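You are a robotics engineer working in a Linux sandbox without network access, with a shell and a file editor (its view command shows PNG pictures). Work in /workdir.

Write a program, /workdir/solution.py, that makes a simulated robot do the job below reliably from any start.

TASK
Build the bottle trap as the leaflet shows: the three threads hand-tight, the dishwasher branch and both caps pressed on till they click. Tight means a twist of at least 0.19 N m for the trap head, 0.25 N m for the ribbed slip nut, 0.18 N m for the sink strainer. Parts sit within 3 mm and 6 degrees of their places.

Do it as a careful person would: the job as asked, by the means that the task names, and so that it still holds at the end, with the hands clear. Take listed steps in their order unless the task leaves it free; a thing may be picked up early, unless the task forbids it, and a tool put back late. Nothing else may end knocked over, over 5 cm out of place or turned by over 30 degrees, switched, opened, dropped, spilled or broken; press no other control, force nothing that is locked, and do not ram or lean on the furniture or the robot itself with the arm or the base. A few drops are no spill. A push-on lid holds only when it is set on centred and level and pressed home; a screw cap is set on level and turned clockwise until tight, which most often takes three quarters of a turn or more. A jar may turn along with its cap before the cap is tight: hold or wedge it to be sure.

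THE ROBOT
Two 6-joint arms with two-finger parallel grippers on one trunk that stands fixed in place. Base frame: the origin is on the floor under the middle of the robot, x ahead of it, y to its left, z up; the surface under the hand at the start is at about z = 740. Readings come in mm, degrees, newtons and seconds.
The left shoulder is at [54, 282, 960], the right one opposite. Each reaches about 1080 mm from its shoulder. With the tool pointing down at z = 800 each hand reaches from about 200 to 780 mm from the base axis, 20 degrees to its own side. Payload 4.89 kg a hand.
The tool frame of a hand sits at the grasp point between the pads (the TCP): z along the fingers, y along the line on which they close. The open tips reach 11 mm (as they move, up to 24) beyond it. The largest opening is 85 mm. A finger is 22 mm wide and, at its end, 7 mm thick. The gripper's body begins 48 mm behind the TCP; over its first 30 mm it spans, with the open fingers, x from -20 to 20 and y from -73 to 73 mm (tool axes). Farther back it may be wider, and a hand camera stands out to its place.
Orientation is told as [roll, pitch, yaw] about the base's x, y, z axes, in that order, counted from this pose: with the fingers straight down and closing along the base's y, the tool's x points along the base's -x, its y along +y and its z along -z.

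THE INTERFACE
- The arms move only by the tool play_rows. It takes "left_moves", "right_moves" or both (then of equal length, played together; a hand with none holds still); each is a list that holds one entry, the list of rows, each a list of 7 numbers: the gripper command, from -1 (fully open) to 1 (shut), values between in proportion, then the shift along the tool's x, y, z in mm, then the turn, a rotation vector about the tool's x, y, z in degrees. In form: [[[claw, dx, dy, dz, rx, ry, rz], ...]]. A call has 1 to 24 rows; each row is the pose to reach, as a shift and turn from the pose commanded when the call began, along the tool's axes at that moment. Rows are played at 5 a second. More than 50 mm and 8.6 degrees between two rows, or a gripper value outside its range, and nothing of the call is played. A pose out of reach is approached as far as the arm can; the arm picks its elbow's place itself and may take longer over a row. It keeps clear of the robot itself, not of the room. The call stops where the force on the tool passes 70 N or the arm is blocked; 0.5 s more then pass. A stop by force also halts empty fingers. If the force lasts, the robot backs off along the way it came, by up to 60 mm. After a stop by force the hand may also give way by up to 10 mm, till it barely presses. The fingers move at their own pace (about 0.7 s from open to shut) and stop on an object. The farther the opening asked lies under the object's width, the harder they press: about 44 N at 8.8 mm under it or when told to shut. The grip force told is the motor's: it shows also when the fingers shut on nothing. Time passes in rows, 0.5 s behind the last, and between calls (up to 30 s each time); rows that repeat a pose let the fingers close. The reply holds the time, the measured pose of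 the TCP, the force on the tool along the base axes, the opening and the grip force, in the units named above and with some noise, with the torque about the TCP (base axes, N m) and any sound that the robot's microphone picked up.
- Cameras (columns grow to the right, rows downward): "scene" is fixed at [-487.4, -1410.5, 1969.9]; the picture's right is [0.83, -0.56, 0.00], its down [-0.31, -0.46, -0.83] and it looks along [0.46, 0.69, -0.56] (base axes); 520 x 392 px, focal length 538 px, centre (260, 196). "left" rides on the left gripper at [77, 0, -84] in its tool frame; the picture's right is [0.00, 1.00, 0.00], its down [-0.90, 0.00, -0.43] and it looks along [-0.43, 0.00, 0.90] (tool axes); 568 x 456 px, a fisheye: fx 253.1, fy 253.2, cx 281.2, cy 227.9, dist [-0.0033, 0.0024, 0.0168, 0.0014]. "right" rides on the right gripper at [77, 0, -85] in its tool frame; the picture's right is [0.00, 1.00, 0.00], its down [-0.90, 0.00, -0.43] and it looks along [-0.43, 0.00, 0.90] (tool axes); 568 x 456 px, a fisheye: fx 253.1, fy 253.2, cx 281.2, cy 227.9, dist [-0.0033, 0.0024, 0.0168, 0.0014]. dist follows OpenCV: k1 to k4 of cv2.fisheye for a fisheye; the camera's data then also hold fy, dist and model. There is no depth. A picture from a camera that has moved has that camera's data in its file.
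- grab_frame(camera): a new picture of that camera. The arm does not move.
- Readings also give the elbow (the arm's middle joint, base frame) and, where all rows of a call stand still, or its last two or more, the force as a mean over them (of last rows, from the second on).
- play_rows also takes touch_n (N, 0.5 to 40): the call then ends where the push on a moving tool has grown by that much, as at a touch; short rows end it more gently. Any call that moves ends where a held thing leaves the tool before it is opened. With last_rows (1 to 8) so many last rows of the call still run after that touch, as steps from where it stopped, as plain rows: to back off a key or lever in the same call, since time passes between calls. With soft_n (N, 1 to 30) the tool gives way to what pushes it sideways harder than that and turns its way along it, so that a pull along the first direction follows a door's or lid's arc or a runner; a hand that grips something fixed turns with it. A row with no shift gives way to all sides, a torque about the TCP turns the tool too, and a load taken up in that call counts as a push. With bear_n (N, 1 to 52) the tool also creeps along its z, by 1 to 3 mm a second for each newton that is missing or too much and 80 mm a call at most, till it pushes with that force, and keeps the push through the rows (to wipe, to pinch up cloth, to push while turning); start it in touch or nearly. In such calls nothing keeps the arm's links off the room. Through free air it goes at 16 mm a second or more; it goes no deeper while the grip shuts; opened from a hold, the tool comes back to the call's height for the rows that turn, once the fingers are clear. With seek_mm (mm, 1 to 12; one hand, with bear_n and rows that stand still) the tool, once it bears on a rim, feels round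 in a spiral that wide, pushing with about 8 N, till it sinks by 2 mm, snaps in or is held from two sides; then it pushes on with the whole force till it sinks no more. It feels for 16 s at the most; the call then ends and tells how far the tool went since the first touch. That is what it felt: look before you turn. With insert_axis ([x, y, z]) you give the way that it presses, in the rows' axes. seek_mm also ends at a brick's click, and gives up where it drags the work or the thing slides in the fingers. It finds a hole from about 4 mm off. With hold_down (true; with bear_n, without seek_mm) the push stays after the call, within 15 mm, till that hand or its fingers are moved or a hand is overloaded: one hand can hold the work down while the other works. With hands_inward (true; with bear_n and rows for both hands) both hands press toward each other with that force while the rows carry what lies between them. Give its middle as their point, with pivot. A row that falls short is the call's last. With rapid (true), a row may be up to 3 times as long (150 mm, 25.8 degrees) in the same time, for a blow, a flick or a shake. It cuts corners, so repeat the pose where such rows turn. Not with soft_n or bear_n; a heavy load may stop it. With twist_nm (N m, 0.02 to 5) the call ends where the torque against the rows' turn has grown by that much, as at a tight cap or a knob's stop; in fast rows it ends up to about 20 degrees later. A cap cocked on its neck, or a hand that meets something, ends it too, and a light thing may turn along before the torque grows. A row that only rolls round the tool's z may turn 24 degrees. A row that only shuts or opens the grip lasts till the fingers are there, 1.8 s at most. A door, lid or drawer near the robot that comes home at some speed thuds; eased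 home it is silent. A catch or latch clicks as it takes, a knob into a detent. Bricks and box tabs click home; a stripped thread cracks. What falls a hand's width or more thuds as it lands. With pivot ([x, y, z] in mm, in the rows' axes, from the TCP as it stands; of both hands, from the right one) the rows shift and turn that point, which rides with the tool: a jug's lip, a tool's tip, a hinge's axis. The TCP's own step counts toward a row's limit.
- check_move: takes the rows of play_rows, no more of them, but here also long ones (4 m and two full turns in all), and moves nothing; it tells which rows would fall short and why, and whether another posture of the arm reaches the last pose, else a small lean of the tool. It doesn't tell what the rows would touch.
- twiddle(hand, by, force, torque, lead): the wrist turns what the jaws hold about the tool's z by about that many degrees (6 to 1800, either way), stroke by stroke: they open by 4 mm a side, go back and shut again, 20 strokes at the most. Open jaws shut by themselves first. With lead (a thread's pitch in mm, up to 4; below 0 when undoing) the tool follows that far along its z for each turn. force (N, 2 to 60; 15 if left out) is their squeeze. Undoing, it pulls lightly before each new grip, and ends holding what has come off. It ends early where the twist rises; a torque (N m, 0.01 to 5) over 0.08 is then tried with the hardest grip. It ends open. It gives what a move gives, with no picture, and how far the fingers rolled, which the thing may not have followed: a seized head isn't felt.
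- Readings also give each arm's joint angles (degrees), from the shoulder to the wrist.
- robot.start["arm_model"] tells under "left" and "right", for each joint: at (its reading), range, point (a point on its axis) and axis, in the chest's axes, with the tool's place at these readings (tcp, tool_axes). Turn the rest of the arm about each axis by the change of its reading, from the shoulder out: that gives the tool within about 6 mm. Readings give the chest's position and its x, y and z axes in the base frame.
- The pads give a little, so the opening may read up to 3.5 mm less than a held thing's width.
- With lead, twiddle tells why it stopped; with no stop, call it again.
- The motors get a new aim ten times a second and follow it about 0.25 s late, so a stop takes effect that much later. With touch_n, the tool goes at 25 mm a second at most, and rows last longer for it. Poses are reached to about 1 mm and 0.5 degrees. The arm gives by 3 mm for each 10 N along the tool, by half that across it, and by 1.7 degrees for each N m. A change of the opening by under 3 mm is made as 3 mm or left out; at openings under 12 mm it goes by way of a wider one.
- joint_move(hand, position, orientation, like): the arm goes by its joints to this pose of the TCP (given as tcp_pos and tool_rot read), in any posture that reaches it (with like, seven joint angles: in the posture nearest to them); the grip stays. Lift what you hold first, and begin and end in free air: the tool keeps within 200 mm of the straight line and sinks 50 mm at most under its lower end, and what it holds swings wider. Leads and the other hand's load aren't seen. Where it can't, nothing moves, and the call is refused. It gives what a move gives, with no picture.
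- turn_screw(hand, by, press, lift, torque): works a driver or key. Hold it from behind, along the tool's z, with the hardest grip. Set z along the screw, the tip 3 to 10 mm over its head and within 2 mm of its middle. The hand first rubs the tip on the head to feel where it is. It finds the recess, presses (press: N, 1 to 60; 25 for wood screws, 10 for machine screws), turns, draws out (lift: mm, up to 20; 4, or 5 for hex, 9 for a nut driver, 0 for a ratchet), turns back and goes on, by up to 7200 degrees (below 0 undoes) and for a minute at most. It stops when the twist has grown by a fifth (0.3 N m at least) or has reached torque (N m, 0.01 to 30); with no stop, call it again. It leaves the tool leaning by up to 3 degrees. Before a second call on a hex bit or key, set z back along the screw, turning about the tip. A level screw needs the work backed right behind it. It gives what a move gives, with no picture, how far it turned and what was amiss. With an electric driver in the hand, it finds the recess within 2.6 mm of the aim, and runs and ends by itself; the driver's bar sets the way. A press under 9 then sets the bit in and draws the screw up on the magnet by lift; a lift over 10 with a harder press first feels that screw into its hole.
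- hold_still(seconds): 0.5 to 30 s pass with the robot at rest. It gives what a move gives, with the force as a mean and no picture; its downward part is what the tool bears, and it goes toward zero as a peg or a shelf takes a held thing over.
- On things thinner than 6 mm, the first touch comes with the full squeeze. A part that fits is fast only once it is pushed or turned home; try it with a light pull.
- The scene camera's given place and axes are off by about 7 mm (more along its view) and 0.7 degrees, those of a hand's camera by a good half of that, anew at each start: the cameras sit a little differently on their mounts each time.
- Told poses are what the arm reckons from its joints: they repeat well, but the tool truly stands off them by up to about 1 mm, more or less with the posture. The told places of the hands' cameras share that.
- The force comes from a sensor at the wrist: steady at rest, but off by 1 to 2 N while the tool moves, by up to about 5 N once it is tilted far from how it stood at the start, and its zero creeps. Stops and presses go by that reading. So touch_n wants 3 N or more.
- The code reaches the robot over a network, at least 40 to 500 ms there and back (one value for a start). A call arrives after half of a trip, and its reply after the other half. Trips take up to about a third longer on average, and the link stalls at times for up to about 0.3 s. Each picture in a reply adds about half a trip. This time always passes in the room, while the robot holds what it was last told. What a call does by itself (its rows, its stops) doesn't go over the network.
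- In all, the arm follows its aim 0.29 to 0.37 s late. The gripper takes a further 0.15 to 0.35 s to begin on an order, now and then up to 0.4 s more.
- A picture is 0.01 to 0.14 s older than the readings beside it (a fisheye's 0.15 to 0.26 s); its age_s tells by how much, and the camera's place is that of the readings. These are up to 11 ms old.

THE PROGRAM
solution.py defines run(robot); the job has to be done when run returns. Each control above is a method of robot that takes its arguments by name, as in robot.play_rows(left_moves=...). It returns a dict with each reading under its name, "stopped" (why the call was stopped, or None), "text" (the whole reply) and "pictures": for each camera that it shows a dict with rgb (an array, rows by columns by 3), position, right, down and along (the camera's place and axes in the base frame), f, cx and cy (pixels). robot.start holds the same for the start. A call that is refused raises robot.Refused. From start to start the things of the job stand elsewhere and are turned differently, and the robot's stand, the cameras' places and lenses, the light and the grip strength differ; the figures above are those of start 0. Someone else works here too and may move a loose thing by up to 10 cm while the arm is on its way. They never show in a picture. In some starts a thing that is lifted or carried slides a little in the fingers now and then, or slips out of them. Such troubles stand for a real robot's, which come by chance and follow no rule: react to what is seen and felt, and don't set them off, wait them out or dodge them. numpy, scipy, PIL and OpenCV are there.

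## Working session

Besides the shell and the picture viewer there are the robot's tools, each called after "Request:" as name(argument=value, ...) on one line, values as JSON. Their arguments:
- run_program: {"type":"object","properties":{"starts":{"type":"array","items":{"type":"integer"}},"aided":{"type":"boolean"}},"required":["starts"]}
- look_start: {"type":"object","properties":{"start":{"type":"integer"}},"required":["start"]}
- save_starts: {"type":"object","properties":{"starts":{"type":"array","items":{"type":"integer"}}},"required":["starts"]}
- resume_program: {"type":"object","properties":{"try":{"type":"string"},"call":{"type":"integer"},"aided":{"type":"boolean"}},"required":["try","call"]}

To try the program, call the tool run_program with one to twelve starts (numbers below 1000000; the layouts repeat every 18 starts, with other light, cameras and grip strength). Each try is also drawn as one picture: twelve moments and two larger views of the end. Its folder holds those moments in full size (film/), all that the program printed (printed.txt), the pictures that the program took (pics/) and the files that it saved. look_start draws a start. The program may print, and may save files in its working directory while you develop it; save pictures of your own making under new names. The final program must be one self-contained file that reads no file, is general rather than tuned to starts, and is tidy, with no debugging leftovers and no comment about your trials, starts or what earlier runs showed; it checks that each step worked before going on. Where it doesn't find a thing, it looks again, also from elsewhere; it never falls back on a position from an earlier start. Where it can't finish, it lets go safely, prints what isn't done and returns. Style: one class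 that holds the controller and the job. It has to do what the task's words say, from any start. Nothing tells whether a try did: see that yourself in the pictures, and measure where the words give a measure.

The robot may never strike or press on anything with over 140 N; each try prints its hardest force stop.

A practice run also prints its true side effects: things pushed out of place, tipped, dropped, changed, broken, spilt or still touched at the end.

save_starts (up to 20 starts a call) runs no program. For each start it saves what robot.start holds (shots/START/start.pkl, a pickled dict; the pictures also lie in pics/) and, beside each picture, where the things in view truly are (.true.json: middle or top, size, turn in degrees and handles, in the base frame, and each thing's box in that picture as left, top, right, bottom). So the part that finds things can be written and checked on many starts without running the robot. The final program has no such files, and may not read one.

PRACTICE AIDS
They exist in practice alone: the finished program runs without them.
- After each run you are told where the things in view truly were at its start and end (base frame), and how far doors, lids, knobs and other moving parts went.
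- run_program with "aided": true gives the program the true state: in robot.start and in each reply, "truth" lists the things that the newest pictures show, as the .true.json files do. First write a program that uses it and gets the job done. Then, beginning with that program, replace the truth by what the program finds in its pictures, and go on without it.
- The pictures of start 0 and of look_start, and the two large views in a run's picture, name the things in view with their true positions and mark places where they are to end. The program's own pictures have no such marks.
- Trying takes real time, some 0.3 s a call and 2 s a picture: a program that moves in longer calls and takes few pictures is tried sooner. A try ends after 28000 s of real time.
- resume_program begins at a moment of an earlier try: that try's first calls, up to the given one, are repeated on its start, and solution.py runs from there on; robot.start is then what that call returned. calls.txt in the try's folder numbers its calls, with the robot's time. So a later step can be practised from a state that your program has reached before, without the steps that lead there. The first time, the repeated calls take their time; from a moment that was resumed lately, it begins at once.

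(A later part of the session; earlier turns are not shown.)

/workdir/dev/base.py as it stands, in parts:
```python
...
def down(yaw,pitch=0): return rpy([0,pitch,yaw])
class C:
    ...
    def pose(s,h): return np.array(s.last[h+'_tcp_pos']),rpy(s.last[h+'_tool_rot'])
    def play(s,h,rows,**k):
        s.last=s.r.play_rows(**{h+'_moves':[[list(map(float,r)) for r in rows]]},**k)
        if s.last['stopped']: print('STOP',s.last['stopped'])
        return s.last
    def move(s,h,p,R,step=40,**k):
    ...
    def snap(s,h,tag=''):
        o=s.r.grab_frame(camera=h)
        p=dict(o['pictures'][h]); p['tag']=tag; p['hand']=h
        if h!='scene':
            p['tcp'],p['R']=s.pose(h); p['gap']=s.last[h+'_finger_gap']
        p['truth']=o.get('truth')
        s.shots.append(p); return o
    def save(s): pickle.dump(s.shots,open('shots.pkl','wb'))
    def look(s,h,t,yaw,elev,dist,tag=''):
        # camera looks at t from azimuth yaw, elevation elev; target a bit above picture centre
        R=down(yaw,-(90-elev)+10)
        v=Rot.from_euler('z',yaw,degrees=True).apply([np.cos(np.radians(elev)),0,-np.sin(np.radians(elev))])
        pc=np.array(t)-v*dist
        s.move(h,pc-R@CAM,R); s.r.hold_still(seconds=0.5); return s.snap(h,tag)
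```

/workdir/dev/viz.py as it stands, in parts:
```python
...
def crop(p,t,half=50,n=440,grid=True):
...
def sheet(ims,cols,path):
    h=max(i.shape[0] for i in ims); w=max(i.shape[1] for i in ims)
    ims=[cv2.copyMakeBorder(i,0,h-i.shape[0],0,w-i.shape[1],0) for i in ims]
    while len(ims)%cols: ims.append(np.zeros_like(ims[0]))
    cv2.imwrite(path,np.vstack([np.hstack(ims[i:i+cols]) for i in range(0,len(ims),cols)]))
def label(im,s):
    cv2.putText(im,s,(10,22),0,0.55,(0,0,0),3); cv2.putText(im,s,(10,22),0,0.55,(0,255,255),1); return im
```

View /tmp/a.png

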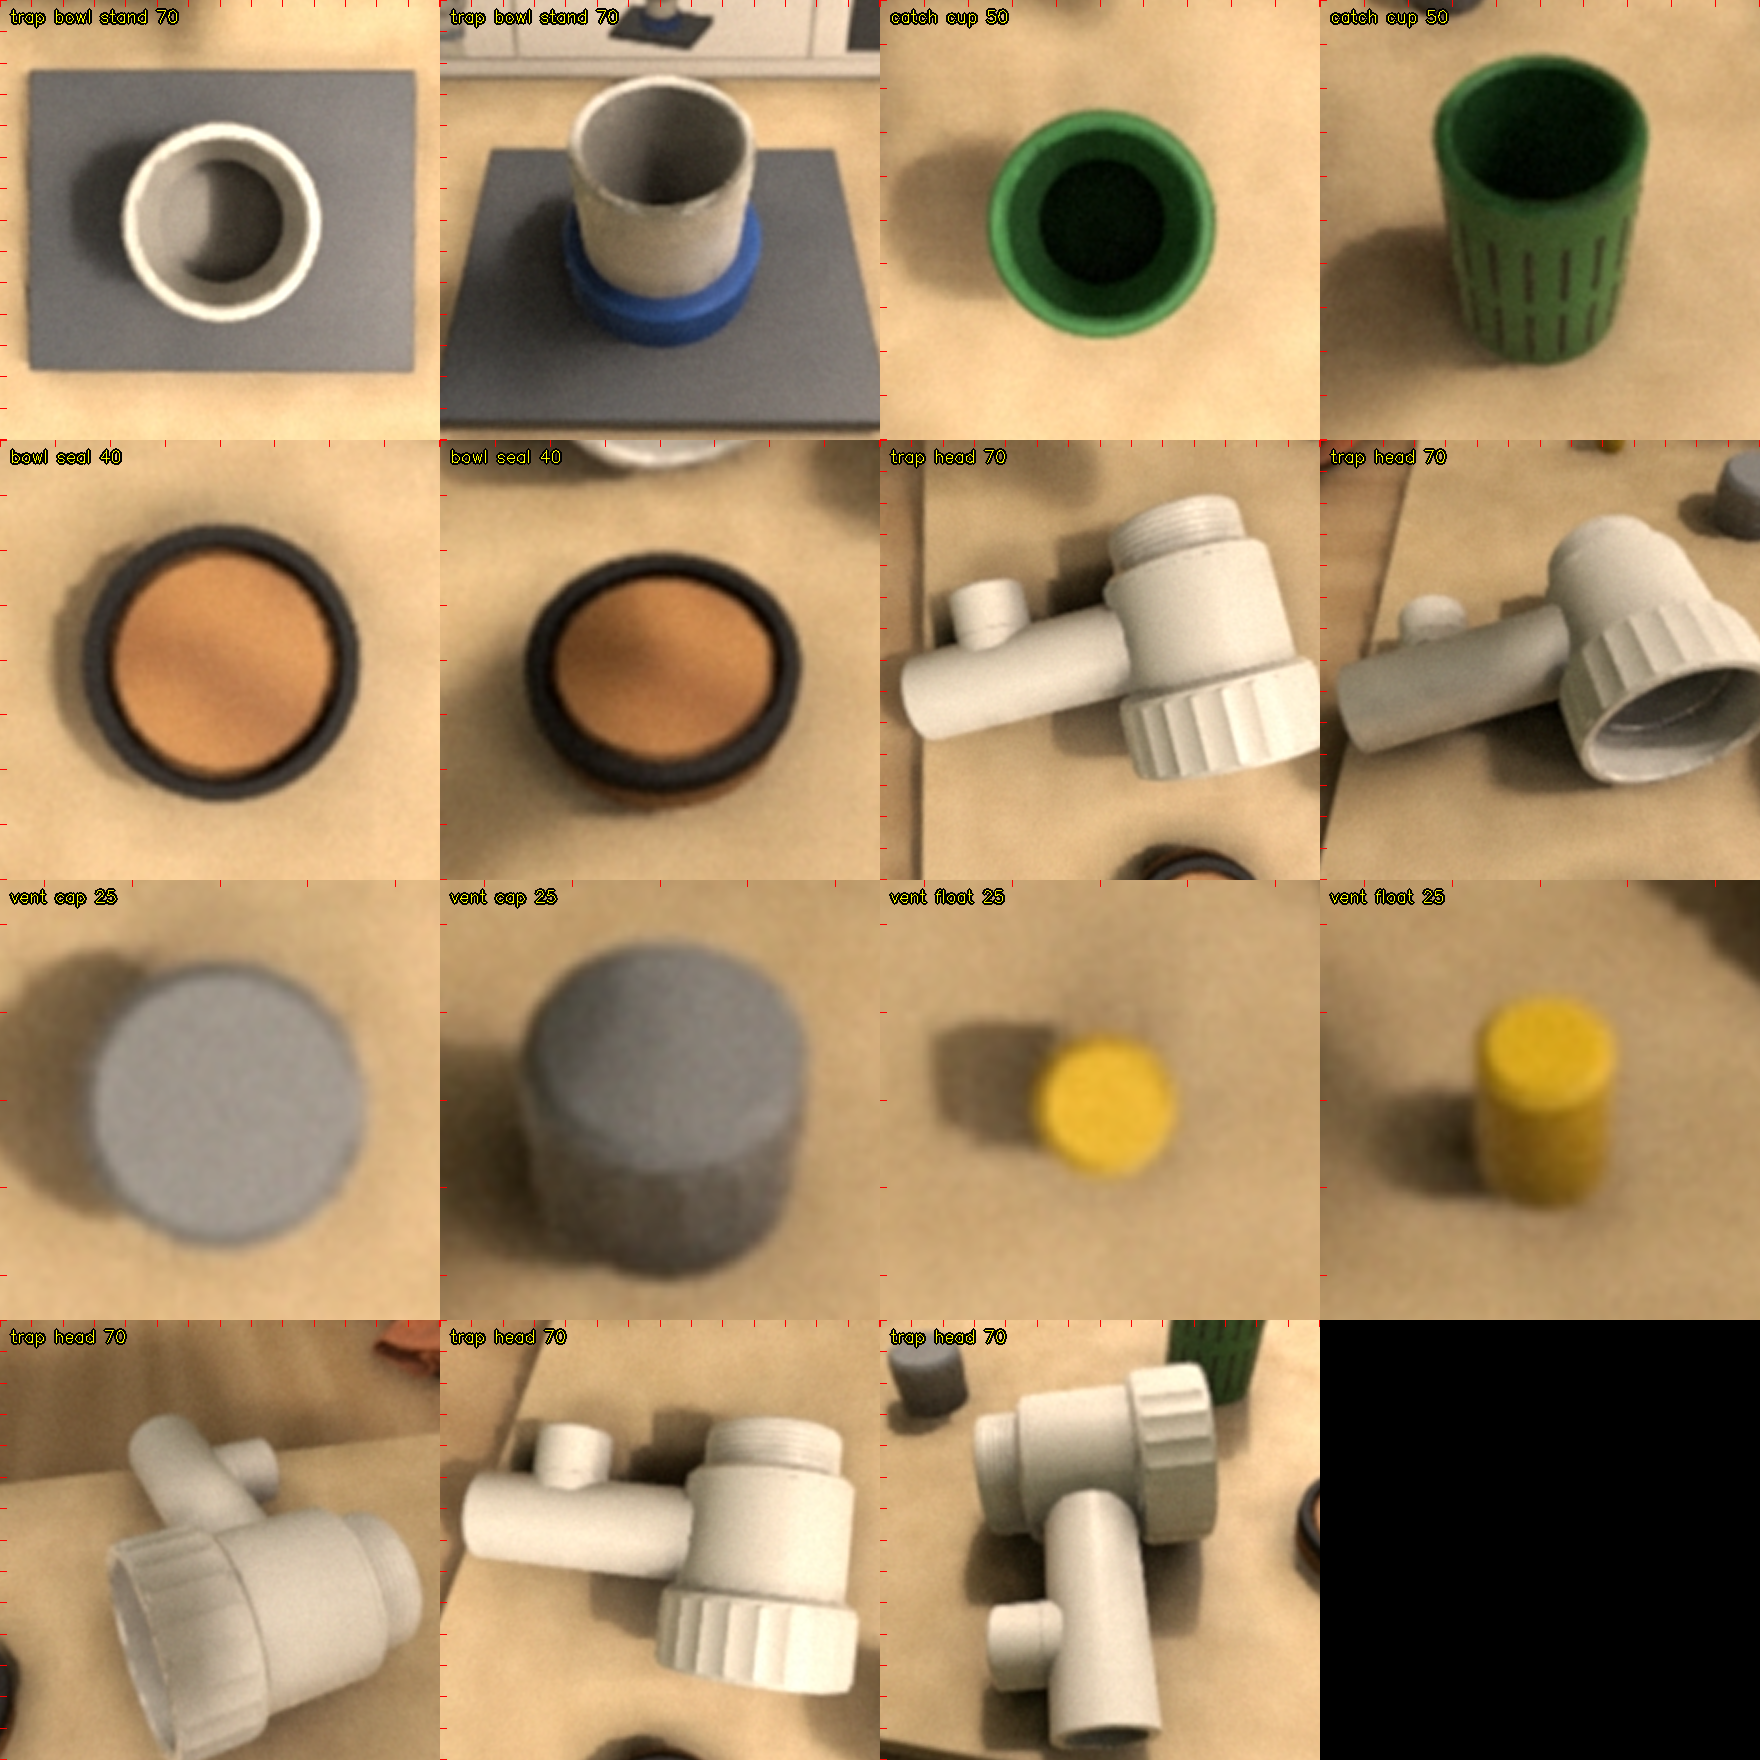

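View /tmp/b.png

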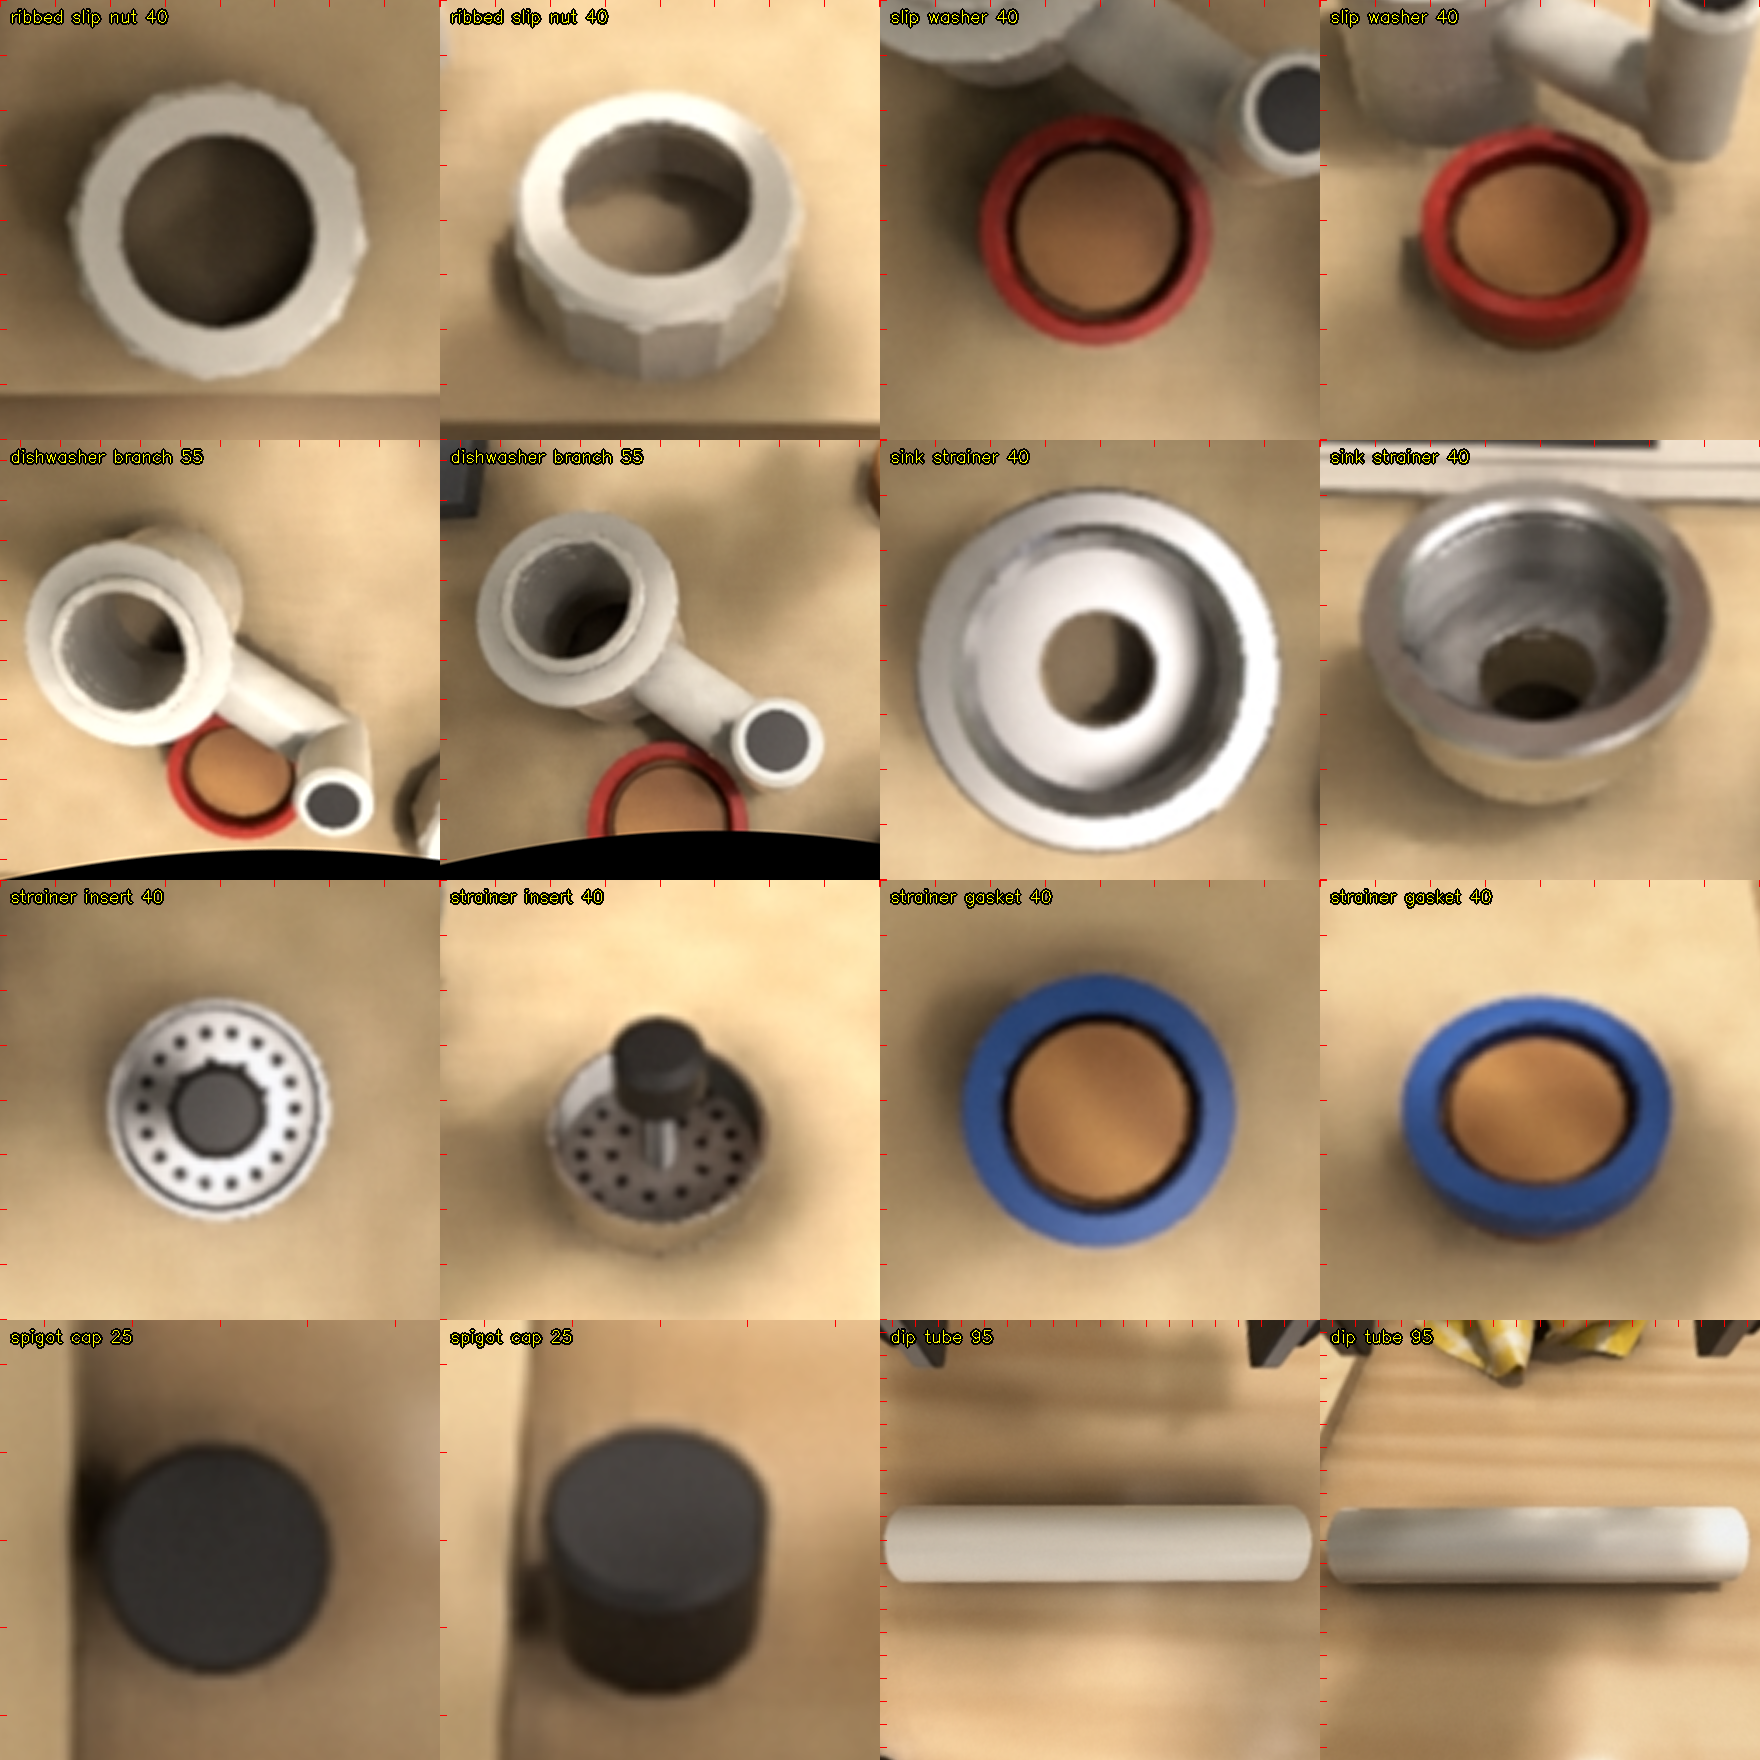

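View /tmp/m_left1.png

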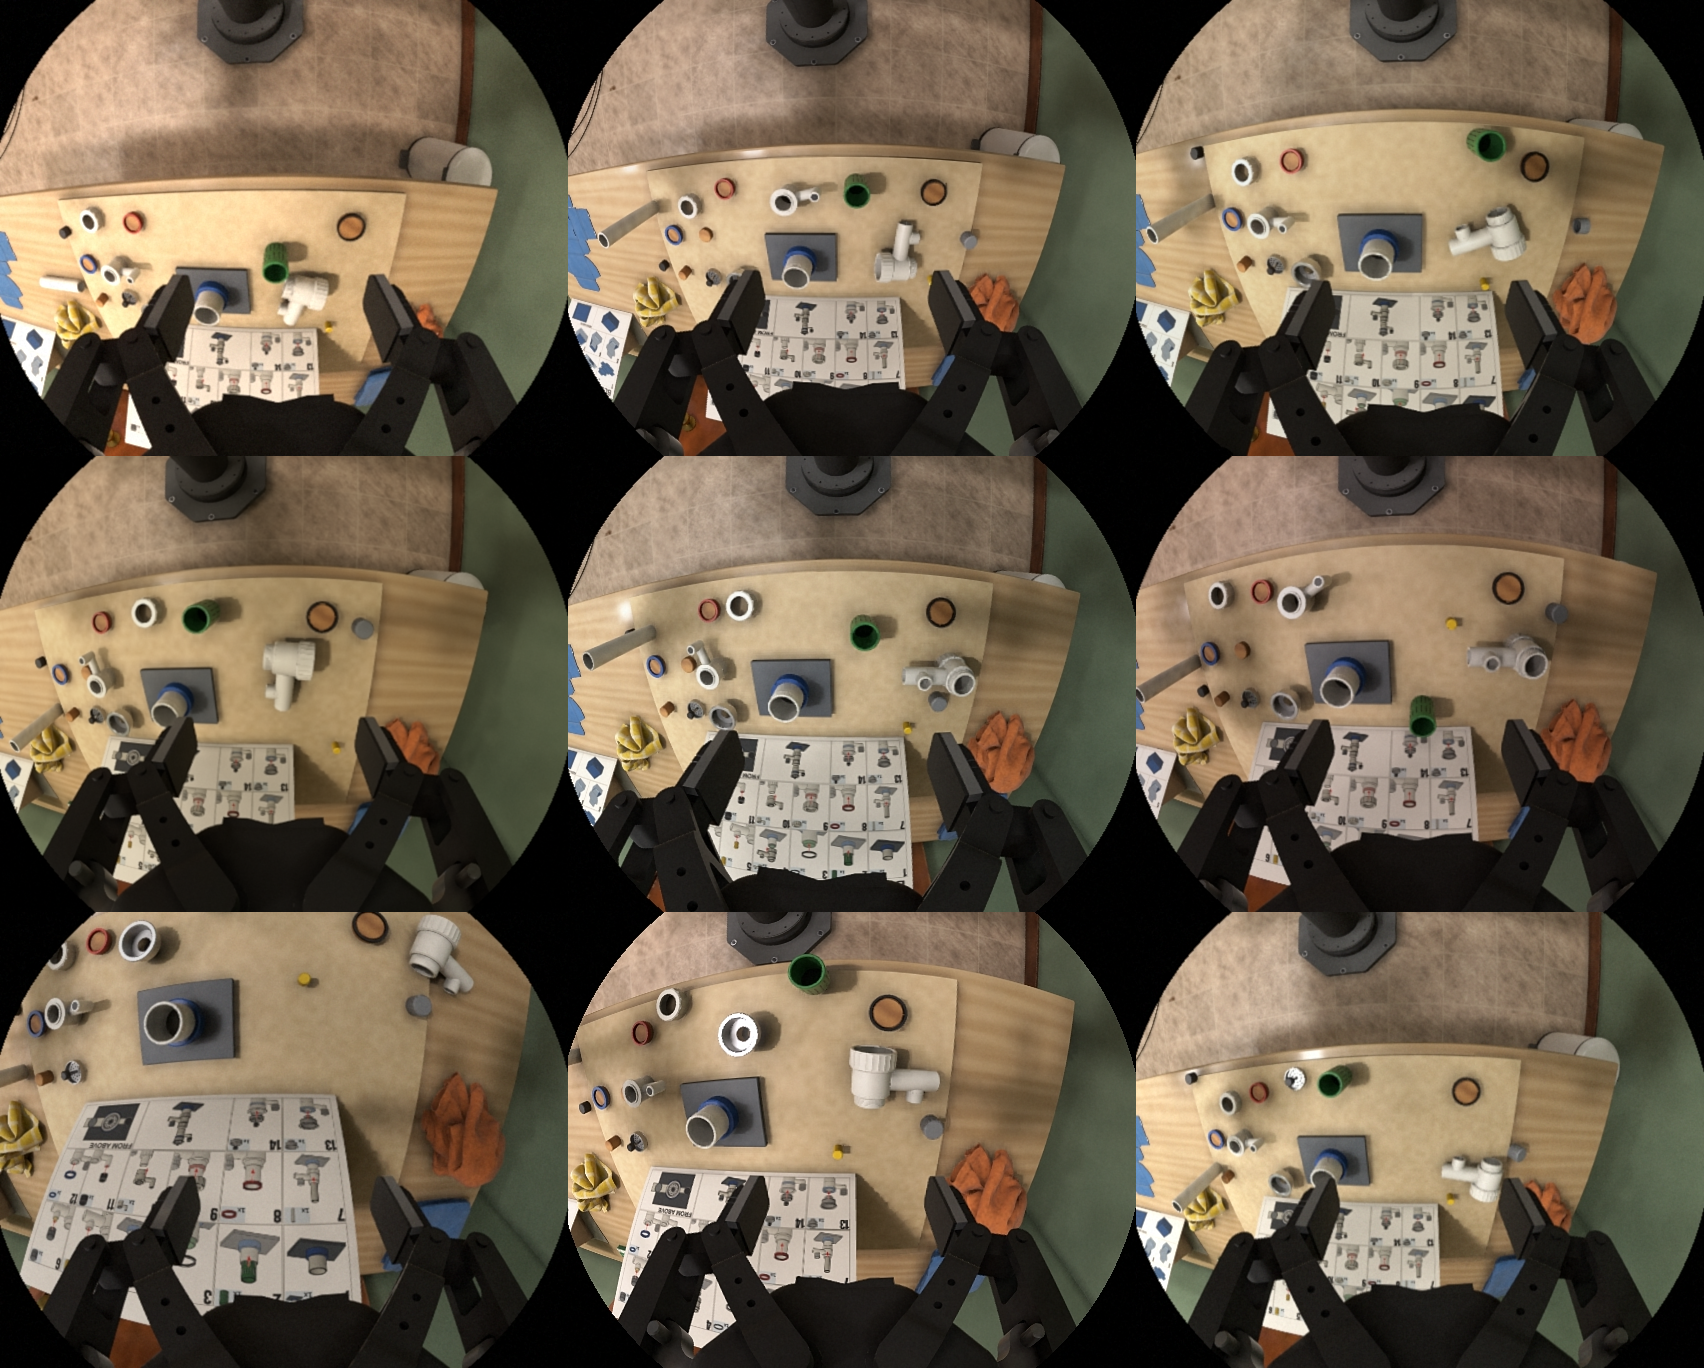

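View /tmp/m_right1.png

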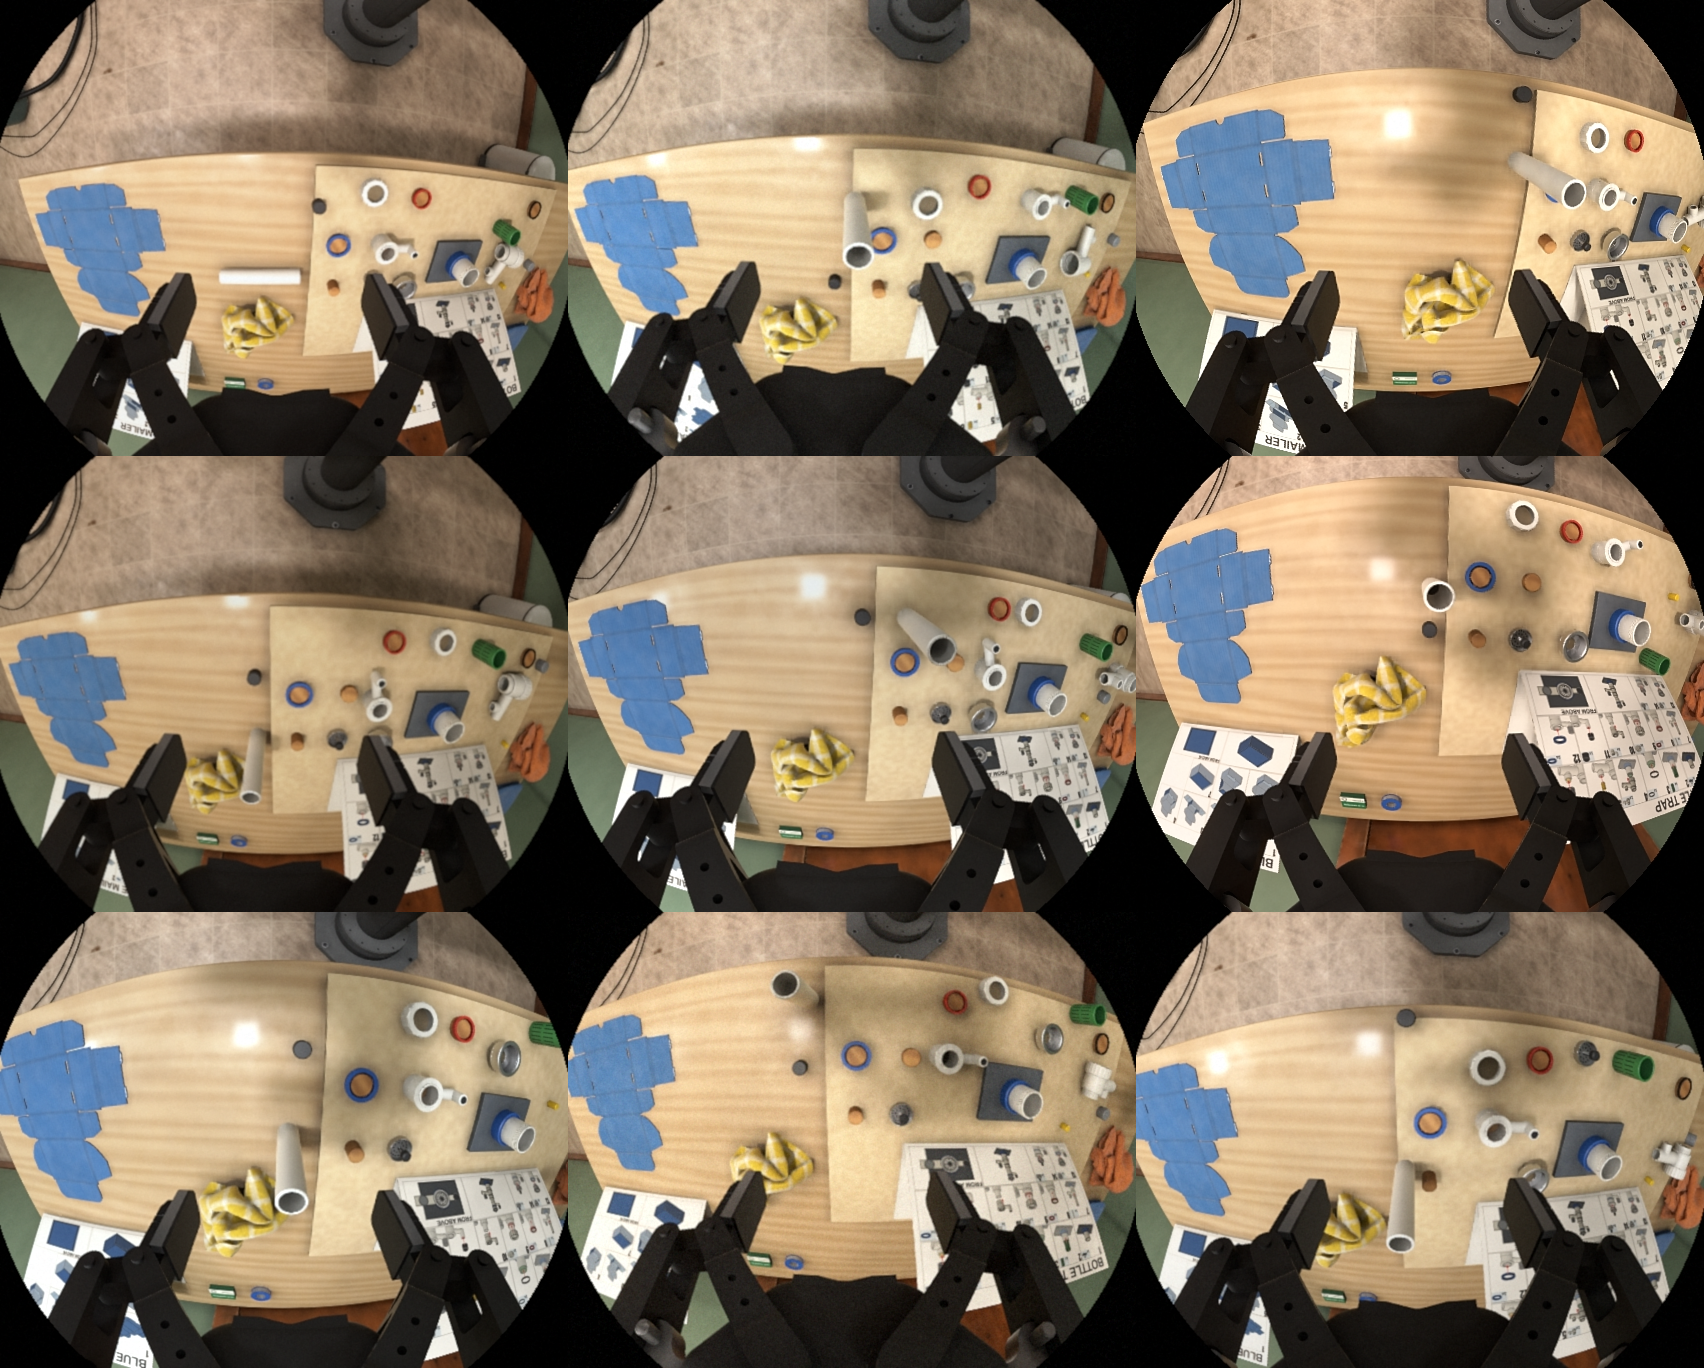

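```bash
cd /workdir; cat >> dev/base.py <<'E'
    def truth(s,h='scene'):
        o=s.r.grab_frame(camera=h)
        s.T=getattr(s,'T',{}); s.T.update({t['name']:t for t in o['truth']}); return s.T
    def rep(s,h,tag=''):
        L=s.last
        extra=[l for l in L['text'].split('\n') if not l.startswith(('left_','right_','chest','time_s','left joints','right joints'))]
        print(f"{tag:14s} t={L['time_s']} p={L[h+'_tcp_pos']} r={L[h+'_tool_rot']} F={L[h+'_ft_force']} M={L[h+'_moment']} gap={L[h+'_finger_gap']} f={L[h+'_finger_force']}",extra)
    def grip(s,h,gap):
        s.g[h]=float(np.clip(1-2*gap/85,-1,1)); s.play(h,[[s.g[h],0,0,0,0,0,0]]*4); s.rep(h,'grip %.1f'%gap)
    def rel(s,h,d,n=None,**k):
        _,R=s.pose(h); d=R.T@np.array(d,float); n=n or int(np.ceil(np.linalg.norm(d)/30)) or 1
        rows=[[s.g[h],*(d*i/n),0,0,0] for i in range(1,n+1)]
        if not k: rows+=[rows[-1]]*2
        return s.play(h,rows,**k)
    def still(s,h,n=3,**k): return s.play(h,[[s.g[h],0,0,0,0,0,0]]*n,**k)
    def show(s,*names):
        T=s.truth()
        for n in names:
            if n in T: print('   TRUTH',n,T[n]['centre'],'yaw',T[n]['yaw'],'tilt',T[n]['tilt'],T[n]['foot_top_z'])
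def tip(gap): return 11+np.sqrt(57.15**2-(gap/2-5)**2)-43.0
E
cat > solution.py <<'E'
import sys; sys.path.insert(0,'/workdir/dev')
from base import *
def run(robot):
    c=C(robot); h='left'
    T=c.T={t['name']:t for t in robot.start['truth']}
    S=np.array(T['trap bowl stand']['centre'])
    # finger tip reach
    c.move(h,[520,40,830],down(0)); c.rep(h,'above')
    for gap in [85,60,50,40,30,15,0]:
        c.move(h,[540,60,790],down(0)); c.grip(h,gap)
        c.rel(h,[0,0,-35],n=20,touch_n=4); c.rep(h,'touch'); c.still(h); c.rep(h,'still'); print('  pred',752+tip(gap))
        c.rel(h,[0,0,10])
    c.grip(h,85)
    # look at the left hand with the right one
    c.move(h,[450,0,950],down(0)); 
    c.look('right',[450,0,1050],90,35,260,'hand'); c.rep('right')
    c.move(h,[450,0,950],down(90)); c.snap('right','hand'); c.snap('left','self')
    c.grip(h,40); c.snap('right','hand'); c.snap('left','self')
    c.move(h,[450,0,950],down(-90)); c.snap('right','hand')
    c.grip(h,0); c.snap('right','hand'); c.snap('left','self')
    c.save()
E
```

```text
(no output)
```

Request:
run_program(starts=[14], aided=true)

```text
start 14: the program ran to its end; ended at 95 s after 53 calls; force stops 0; side effects: none; picture: runs/004_start14/film.png
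truly, at the start (base frame, mm): catch cup middle [699.0, 122.0, 785.0], turned 156.0 degrees; bowl seal middle [495.0, 250.0, 763.0], turned -90.0 degrees; vent float middle [552.0, 164.0, 764.0], turned 35.0 degrees; dip tube middle [606.0, -375.0, 822.0], turned 21.0 degrees; slip washer middle [485.0, -140.0, 764.0], turned -90.0 degrees; strainer gasket middle [585.0, -300.0, 763.0], turned -90.0 degrees; strainer insert middle [685.0, -220.0, 770.0], turned -90.0 degrees; trap head middle [595.0, 248.0, 789.0], turned -90.0 degrees; vent cap middle [526.0, 337.0, 765.0], turned -159.0 degrees; ribbed slip nut middle [477.0, -234.0, 763.0], turned 79.0 degrees; dishwasher branch middle [498.0, -49.0, 779.0], turned -63.0 degrees; spigot cap middle [676.0, -377.0, 750.0], turned 52.0 degrees; sink strainer middle [683.0, -121.0, 772.0], turned 95.0 degrees; trap bowl stand middle [635.0, 0.0, 791.0], turned -90.0 degrees; trap parts board middle [690.0, 0.0, 761.0], turned -90.0 degrees; yellow dish towel middle [820.0, -491.0, 769.0], its own corners [[933.0, -545.0, 746.0], [835.0, -499.0, 741.0], [741.0, -443.0, 741.0], [850.0, -430.0, 741.0]], 16% lying open
truly, at the end (base frame, mm): catch cup middle [699.0, 122.0, 785.0], turned 156.0 degrees; bowl seal middle [495.0, 250.0, 763.0], turned -90.0 degrees; vent float middle [552.0, 164.0, 764.0], turned 35.0 degrees; dip tube middle [606.0, -375.0, 822.0], turned 21.0 degrees; slip washer middle [485.0, -140.0, 764.0], turned -90.0 degrees; strainer gasket middle [585.0, -300.0, 763.0], turned -90.0 degrees; strainer insert middle [685.0, -220.0, 770.0], turned -90.0 degrees; trap head middle [595.0, 248.0, 789.0], turned -90.0 degrees; vent cap middle [526.0, 337.0, 765.0], turned -159.0 degrees; ribbed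 slip nut middle [477.0, -234.0, 763.0], turned 79.0 degrees; dishwasher branch middle [498.0, -49.0, 779.0], turned -63.0 degrees; spigot cap middle [676.0, -377.0, 750.0], turned 52.0 degrees; sink strainer middle [683.0, -121.0, 772.0], turned 95.0 degrees; trap bowl stand middle [635.0, 0.0, 791.0], turned -90.0 degrees; trap parts board middle [690.0, 0.0, 761.0], turned -90.0 degrees; leaflet middle [839.0, 0.0, 885.0], turned -90.0 degrees
force on the tool changed by as much as was asked; the commanded pose now lies on the row's line, as far along as the tool got
touch          t=46.9 p=[540.4, 60.2, 775.9] r=[0.0, 0.0, 0.1] F=[0.1, -0.3, 0.3] M=[0.04, 0.05, 0.01] gap=30.4 f=0.1 ["stopped in row 11 (left hand): the force on the tool changed by as much as was asked; the commanded pose now lies on the row's line, as far along as the tool got"]
still          t=48.2 p=[540.4, 60.2, 775.9] r=[0.0, -0.1, 0.1] F=[0.3, -0.1, 0.2] M=[0.03, 0.05, 0.0] gap=30.4 f=0.1 []
  pred 776.268308131665
grip 15.0      t=53.0 p=[539.5, 60.5, 789.9] r=[0.0, -0.1, 0.1] F=[-0.1, 0.1, -0.8] M=[-0.01, -0.02, 0.0] gap=15.1 f=0.1 []
STOP stopped in row 10 (left hand): the force on the tool changed by as much as was asked; the commanded pose now lies on the row's line, as far along as the tool got
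touch          t=55.7 p=[539.8, 60.2, 776.6] r=[0.0, 0.0, 0.1] F=[-0.4, 0.0, 0.1] M=[0.0, -0.04, 0.01] gap=15.1 f=0.0 ["stopped in row 10 (left hand): the force on the tool changed by as much as was asked; the commanded pose now lies on the row's line, as far along as the tool got"]
still          t=57.1 p=[539.8, 60.2, 776.6] r=[0.0, -0.1, 0.1] F=[0.0, -0.1, -0.3] M=[0.01, 0.0, 0.0] gap=15.1 f=0.0 []
  pred 777.095293151012
grip 0.0       t=61.9 p=[540.3, 60.0, 790.5] r=[0.2, 0.4, -0.4] F=[-0.1, -0.2, -0.5] M=[0.03, -0.01, -0.01] gap=0.0 f=30.7 []
STOP stopped in row 10 (left hand): the force on the tool changed by as much as was asked; the commanded pose now lies on the row's line, as far along as the tool got
touch          t=64.7 p=[540.2, 59.8, 776.3] r=[0.2, 0.4, -0.4] F=[0.1, -0.2, 0.3] M=[0.0, 0.04, 0.01] gap=0.0 f=31.1 ["stopped in row 10 (left hand): the force on the tool changed by as much as was asked; the commanded pose now lies on the row's line, as far along as the tool got"]
still          t=66.1 p=[540.2, 59.8, 776.4] r=[0.2, 0.4, -0.4] F=[0.0, 0.0, -0.1] M=[0.0, 0.03, 0.01] gap=0.0 f=30.4 []
  pred 776.9308571865909
grip 85.0      t=70.1 p=[540.2, 59.8, 786.6] r=[0.2, 0.4, -0.4] F=[0.1, 0.1, -0.4] M=[-0.03, 0.03, 0.0] gap=84.8 f=0.1 []
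               t=76.1 p=[450.4, -99.2, 1194.3] r=[0.0, -45.0, 89.8] F=[2.1, -0.5, -1.0] M=[0.22, 0.21, 0.26] gap=85.1 f=0.1 []
grip 40.0      t=84.1 p=[449.9, -0.1, 949.9] r=[-0.3, 0.1, 89.9] F=[-0.3, 0.0, -0.4] M=[-0.02, -0.06, -0.01] gap=39.6 f=0.1 []
grip 0.0       t=94.2 p=[450.4, -0.5, 950.4] r=[-0.1, 0.0, -90.0] F=[0.0, 0.2, -0.1] M=[-0.03, 0.01, 0.02] gap=0.0 f=34.5 []
```

```bash
cd /workdir; cat runs/004*/printed.txt | cut -c1-330
```

```text
above          t=2.3 p=[519.9, 40.1, 829.6] r=[0.0, 0.0, 0.1] F=[-0.1, -0.1, -0.1] M=[0.02, 0.0, 0.0] gap=85.1 f=0.0 []
grip 85.0      t=5.5 p=[539.8, 59.8, 790.4] r=[0.0, 0.0, 0.1] F=[-0.3, -0.1, -0.1] M=[0.0, -0.03, 0.0] gap=85.1 f=0.0 []
STOP stopped in row 18 (left hand): the force on the tool changed by as much as was asked; the commanded pose now lies on the row's line, as far along as the tool got
touch          t=9.8 p=[539.9, 60.1, 763.2] r=[0.0, 0.0, 0.1] F=[0.1, -0.3, 0.4] M=[0.04, -0.01, 0.0] gap=85.1 f=0.3 ["stopped in row 18 (left hand): the force on the tool changed by as much as was asked; the commanded pose now lies on the row's line, as far along as the tool got"]
still          t=11.1 p=[539.9, 60.1, 763.2] r=[0.0, 0.0, 0.1] F=[0.0, -0.2, 0.1] M=[0.02, 0.0, 0.0] gap=85.1 f=0.1 []
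  pred 763.126239112633
grip 60.0      t=16.1 p=[540.6, 59.8, 789.8] r=[0.0, 0.0, -0.4] F=[0.1, 0.0, -0.4] M=[-0.02, 0.02, -0.02] gap=60.5 f=0.0 []
STOP stopped in row 13 (left hand): the force on the tool changed by as much as was asked; the commanded pose now lies on the row's line, as far along as the tool got
touch          t=19.4 p=[540.8, 59.7, 771.1] r=[0.0, 0.0, -0.4] F=[0.0, -0.3, 0.3] M=[0.04, 0.0, 0.01] gap=60.5 f=0.0 ["stopped in row 13 (left hand): the force on the tool changed by as much as was asked; the commanded pose now lies on the row's line, as far along as the tool got"]
still          t=20.8 p=[540.9, 59.7, 771.1] r=[0.0, 0.0, -0.4] F=[-0.1, 0.1, 0.0] M=[0.0, 0.01, 0.02] gap=60.5 f=0.3 []
  pred 771.3918524670984
grip 50.0      t=25.6 p=[540.2, 60.7, 790.5] r=[0.0, 0.0, 0.1] F=[-0.1, 0.0, -0.6] M=[0.01, -0.02, 0.0] gap=50.4 f=0.0 []
STOP stopped in row 12 (left hand): the force on the tool changed by as much as was asked; the commanded pose now lies on the row's line, as far along as the tool got
touch          t=28.7 p=[540.3, 60.5, 773.1] r=[0.0, 0.0, 0.1] F=[0.2, -0.1, 0.1] M=[0.0, 0.03, 0.02] gap=50.4 f=0.1 ["stopped in row 12 (left hand): the force on the tool changed by as much as was asked; the commanded pose now lies on the row's line, as far along as the tool got"]
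still          t=30.1 p=[540.3, 60.6, 773.2] r=[0.0, 0.0, 0.1] F=[0.1, -0.1, -0.1] M=[0.01, 0.03, 0.01] gap=50.4 f=0.1 []
  pred 773.5361793556469
grip 40.0      t=34.9 p=[540.4, 59.3, 790.4] r=[0.0, -0.1, 0.1] F=[-0.1, 0.0, -0.7] M=[0.0, 0.0, -0.01] gap=40.3 f=0.0 []
STOP stopped in row 11 (left hand): the force on the tool changed by as much as was asked; the commanded pose now lies on the row's line, as far along as the tool got
touch          t=37.8 p=[540.5, 59.3, 774.7] r=[0.0, 0.0, 0.1] F=[0.1, -0.3, 0.1] M=[0.04, 0.01, 0.0] gap=40.3 f=0.1 ["stopped in row 11 (left hand): the force on the tool changed by as much as was asked; the commanded pose now lies on the row's line, as far along as the tool got"]
still          t=39.2 p=[540.5, 59.3, 774.7] r=[0.0, 0.0, 0.1] F=[-0.2, -0.1, -0.2] M=[0.02, -0.01, 0.01] gap=40.3 f=0.1 []
  pred 775.1463734075053
grip 30.0      t=44.0 p=[540.5, 60.5, 790.9] r=[0.0, -0.1, 0.1] F=[-0.1, -0.3, -0.4] M=[0.05, 0.0, -0.01] gap=30.4 f=0.0 []
STOP stopped in row 11 (left hand): the force on the tool changed by as much as was asked; the commanded pose now lies on the row's line, as far along as the tool got
touch          t=46.9 p=[540.4, 60.2, 775.9] r=[0.0, 0.0, 0.1] F=[0.1, -0.3, 0.3] M=[0.04, 0.05, 0.01] gap=30.4 f=0.1 ["stopped in row 11 (left hand): the force on the tool changed by as much as was asked; the commanded pose now lies on the row's line, as far along as the tool got"]
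still          t=48.2 p=[540.4, 60.2, 775.9] r=[0.0, -0.1, 0.1] F=[0.3, -0.1, 0.2] M=[0.03, 0.05, 0.0] gap=30.4 f=0.1 []
  pred 776.268308131665
grip 15.0      t=53.0 p=[539.5, 60.5, 789.9] r=[0.0, -0.1, 0.1] F=[-0.1, 0.1, -0.8] M=[-0.01, -0.02, 0.0] gap=15.1 f=0.1 []
STOP stopped in row 10 (left hand): the force on the tool changed by as much as was asked; the commanded pose now lies on the row's line, as far along as the tool got
touch          t=55.7 p=[539.8, 60.2, 776.6] r=[0.0, 0.0, 0.1] F=[-0.4, 0.0, 0.1] M=[0.0, -0.04, 0.01] gap=15.1 f=0.0 ["stopped in row 10 (left hand): the force on the tool changed by as much as was asked; the commanded pose now lies on the row's line, as far along as the tool got"]
still          t=57.1 p=[539.8, 60.2, 776.6] r=[0.0, -0.1, 0.1] F=[0.0, -0.1, -0.3] M=[0.01, 0.0, 0.0] gap=15.1 f=0.0 []
  pred 777.095293151012
grip 0.0       t=61.9 p=[540.3, 60.0, 790.5] r=[0.2, 0.4, -0.4] F=[-0.1, -0.2, -0.5] M=[0.03, -0.01, -0.01] gap=0.0 f=30.7 []
STOP stopped in row 10 (left hand): the force on the tool changed by as much as was asked; the commanded pose now lies on the row's line, as far along as the tool got
touch          t=64.7 p=[540.2, 59.8, 776.3] r=[0.2, 0.4, -0.4] F=[0.1, -0.2, 0.3] M=[0.0, 0.04, 0.01] gap=0.0 f=31.1 ["stopped in row 10 (left hand): the force on the tool changed by as much as was asked; the commanded pose now lies on the row's line, as far along as the tool got"]
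still          t=66.1 p=[540.2, 59.8, 776.4] r=[0.2, 0.4, -0.4] F=[0.0, 0.0, -0.1] M=[0.0, 0.03, 0.01] gap=0.0 f=30.4 []
  pred 776.9308571865909
grip 85.0      t=70.1 p=[540.2, 59.8, 786.6] r=[0.2, 0.4, -0.4] F=[0.1, 0.1, -0.4] M=[-0.03, 0.03, 0.0] gap=84.8 f=0.1 []
               t=76.1 p=[450.4, -99.2, 1194.3] r=[0.0, -45.0, 89.8] F=[2.1, -0.5, -1.0] M=[0.22, 0.21, 0.26] gap=85.1 f=0.1 []
grip 40.0      t=84.1 p=[449.9, -0.1, 949.9] r=[-0.3, 0.1, 89.9] F=[-0.3, 0.0, -0.4] M=[-0.02, -0.06, -0.01] gap=39.6 f=0.1 []
grip 0.0       t=94.2 p=[450.4, -0.5, 950.4] r=[-0.1, 0.0, -90.0] F=[0.0, 0.2, -0.1] M=[-0.03, 0.01, 0.02] gap=0.0 f=34.5 []
```

```bash
cd /workdir; cat > /tmp/t.py <<'E'
import sys; sys.path.insert(0,'/workdir/dev')
from viz import *
S=pickle.load(open('runs/004_start14/shots.pkl','rb'))
ims=[]
for p in S:
    if p['tag']=='hand': ims.append(label(crop(p,[450,0,1050],160,560)[0],p['tag']))
    else: ims.append(p['rgb'][...,::-1].copy())
sheet([ims[i] for i in (0,1,3,5,4,7)],3,'/tmp/a.png')
E
python3 /tmp/t.py
```

```text
(no output)
```

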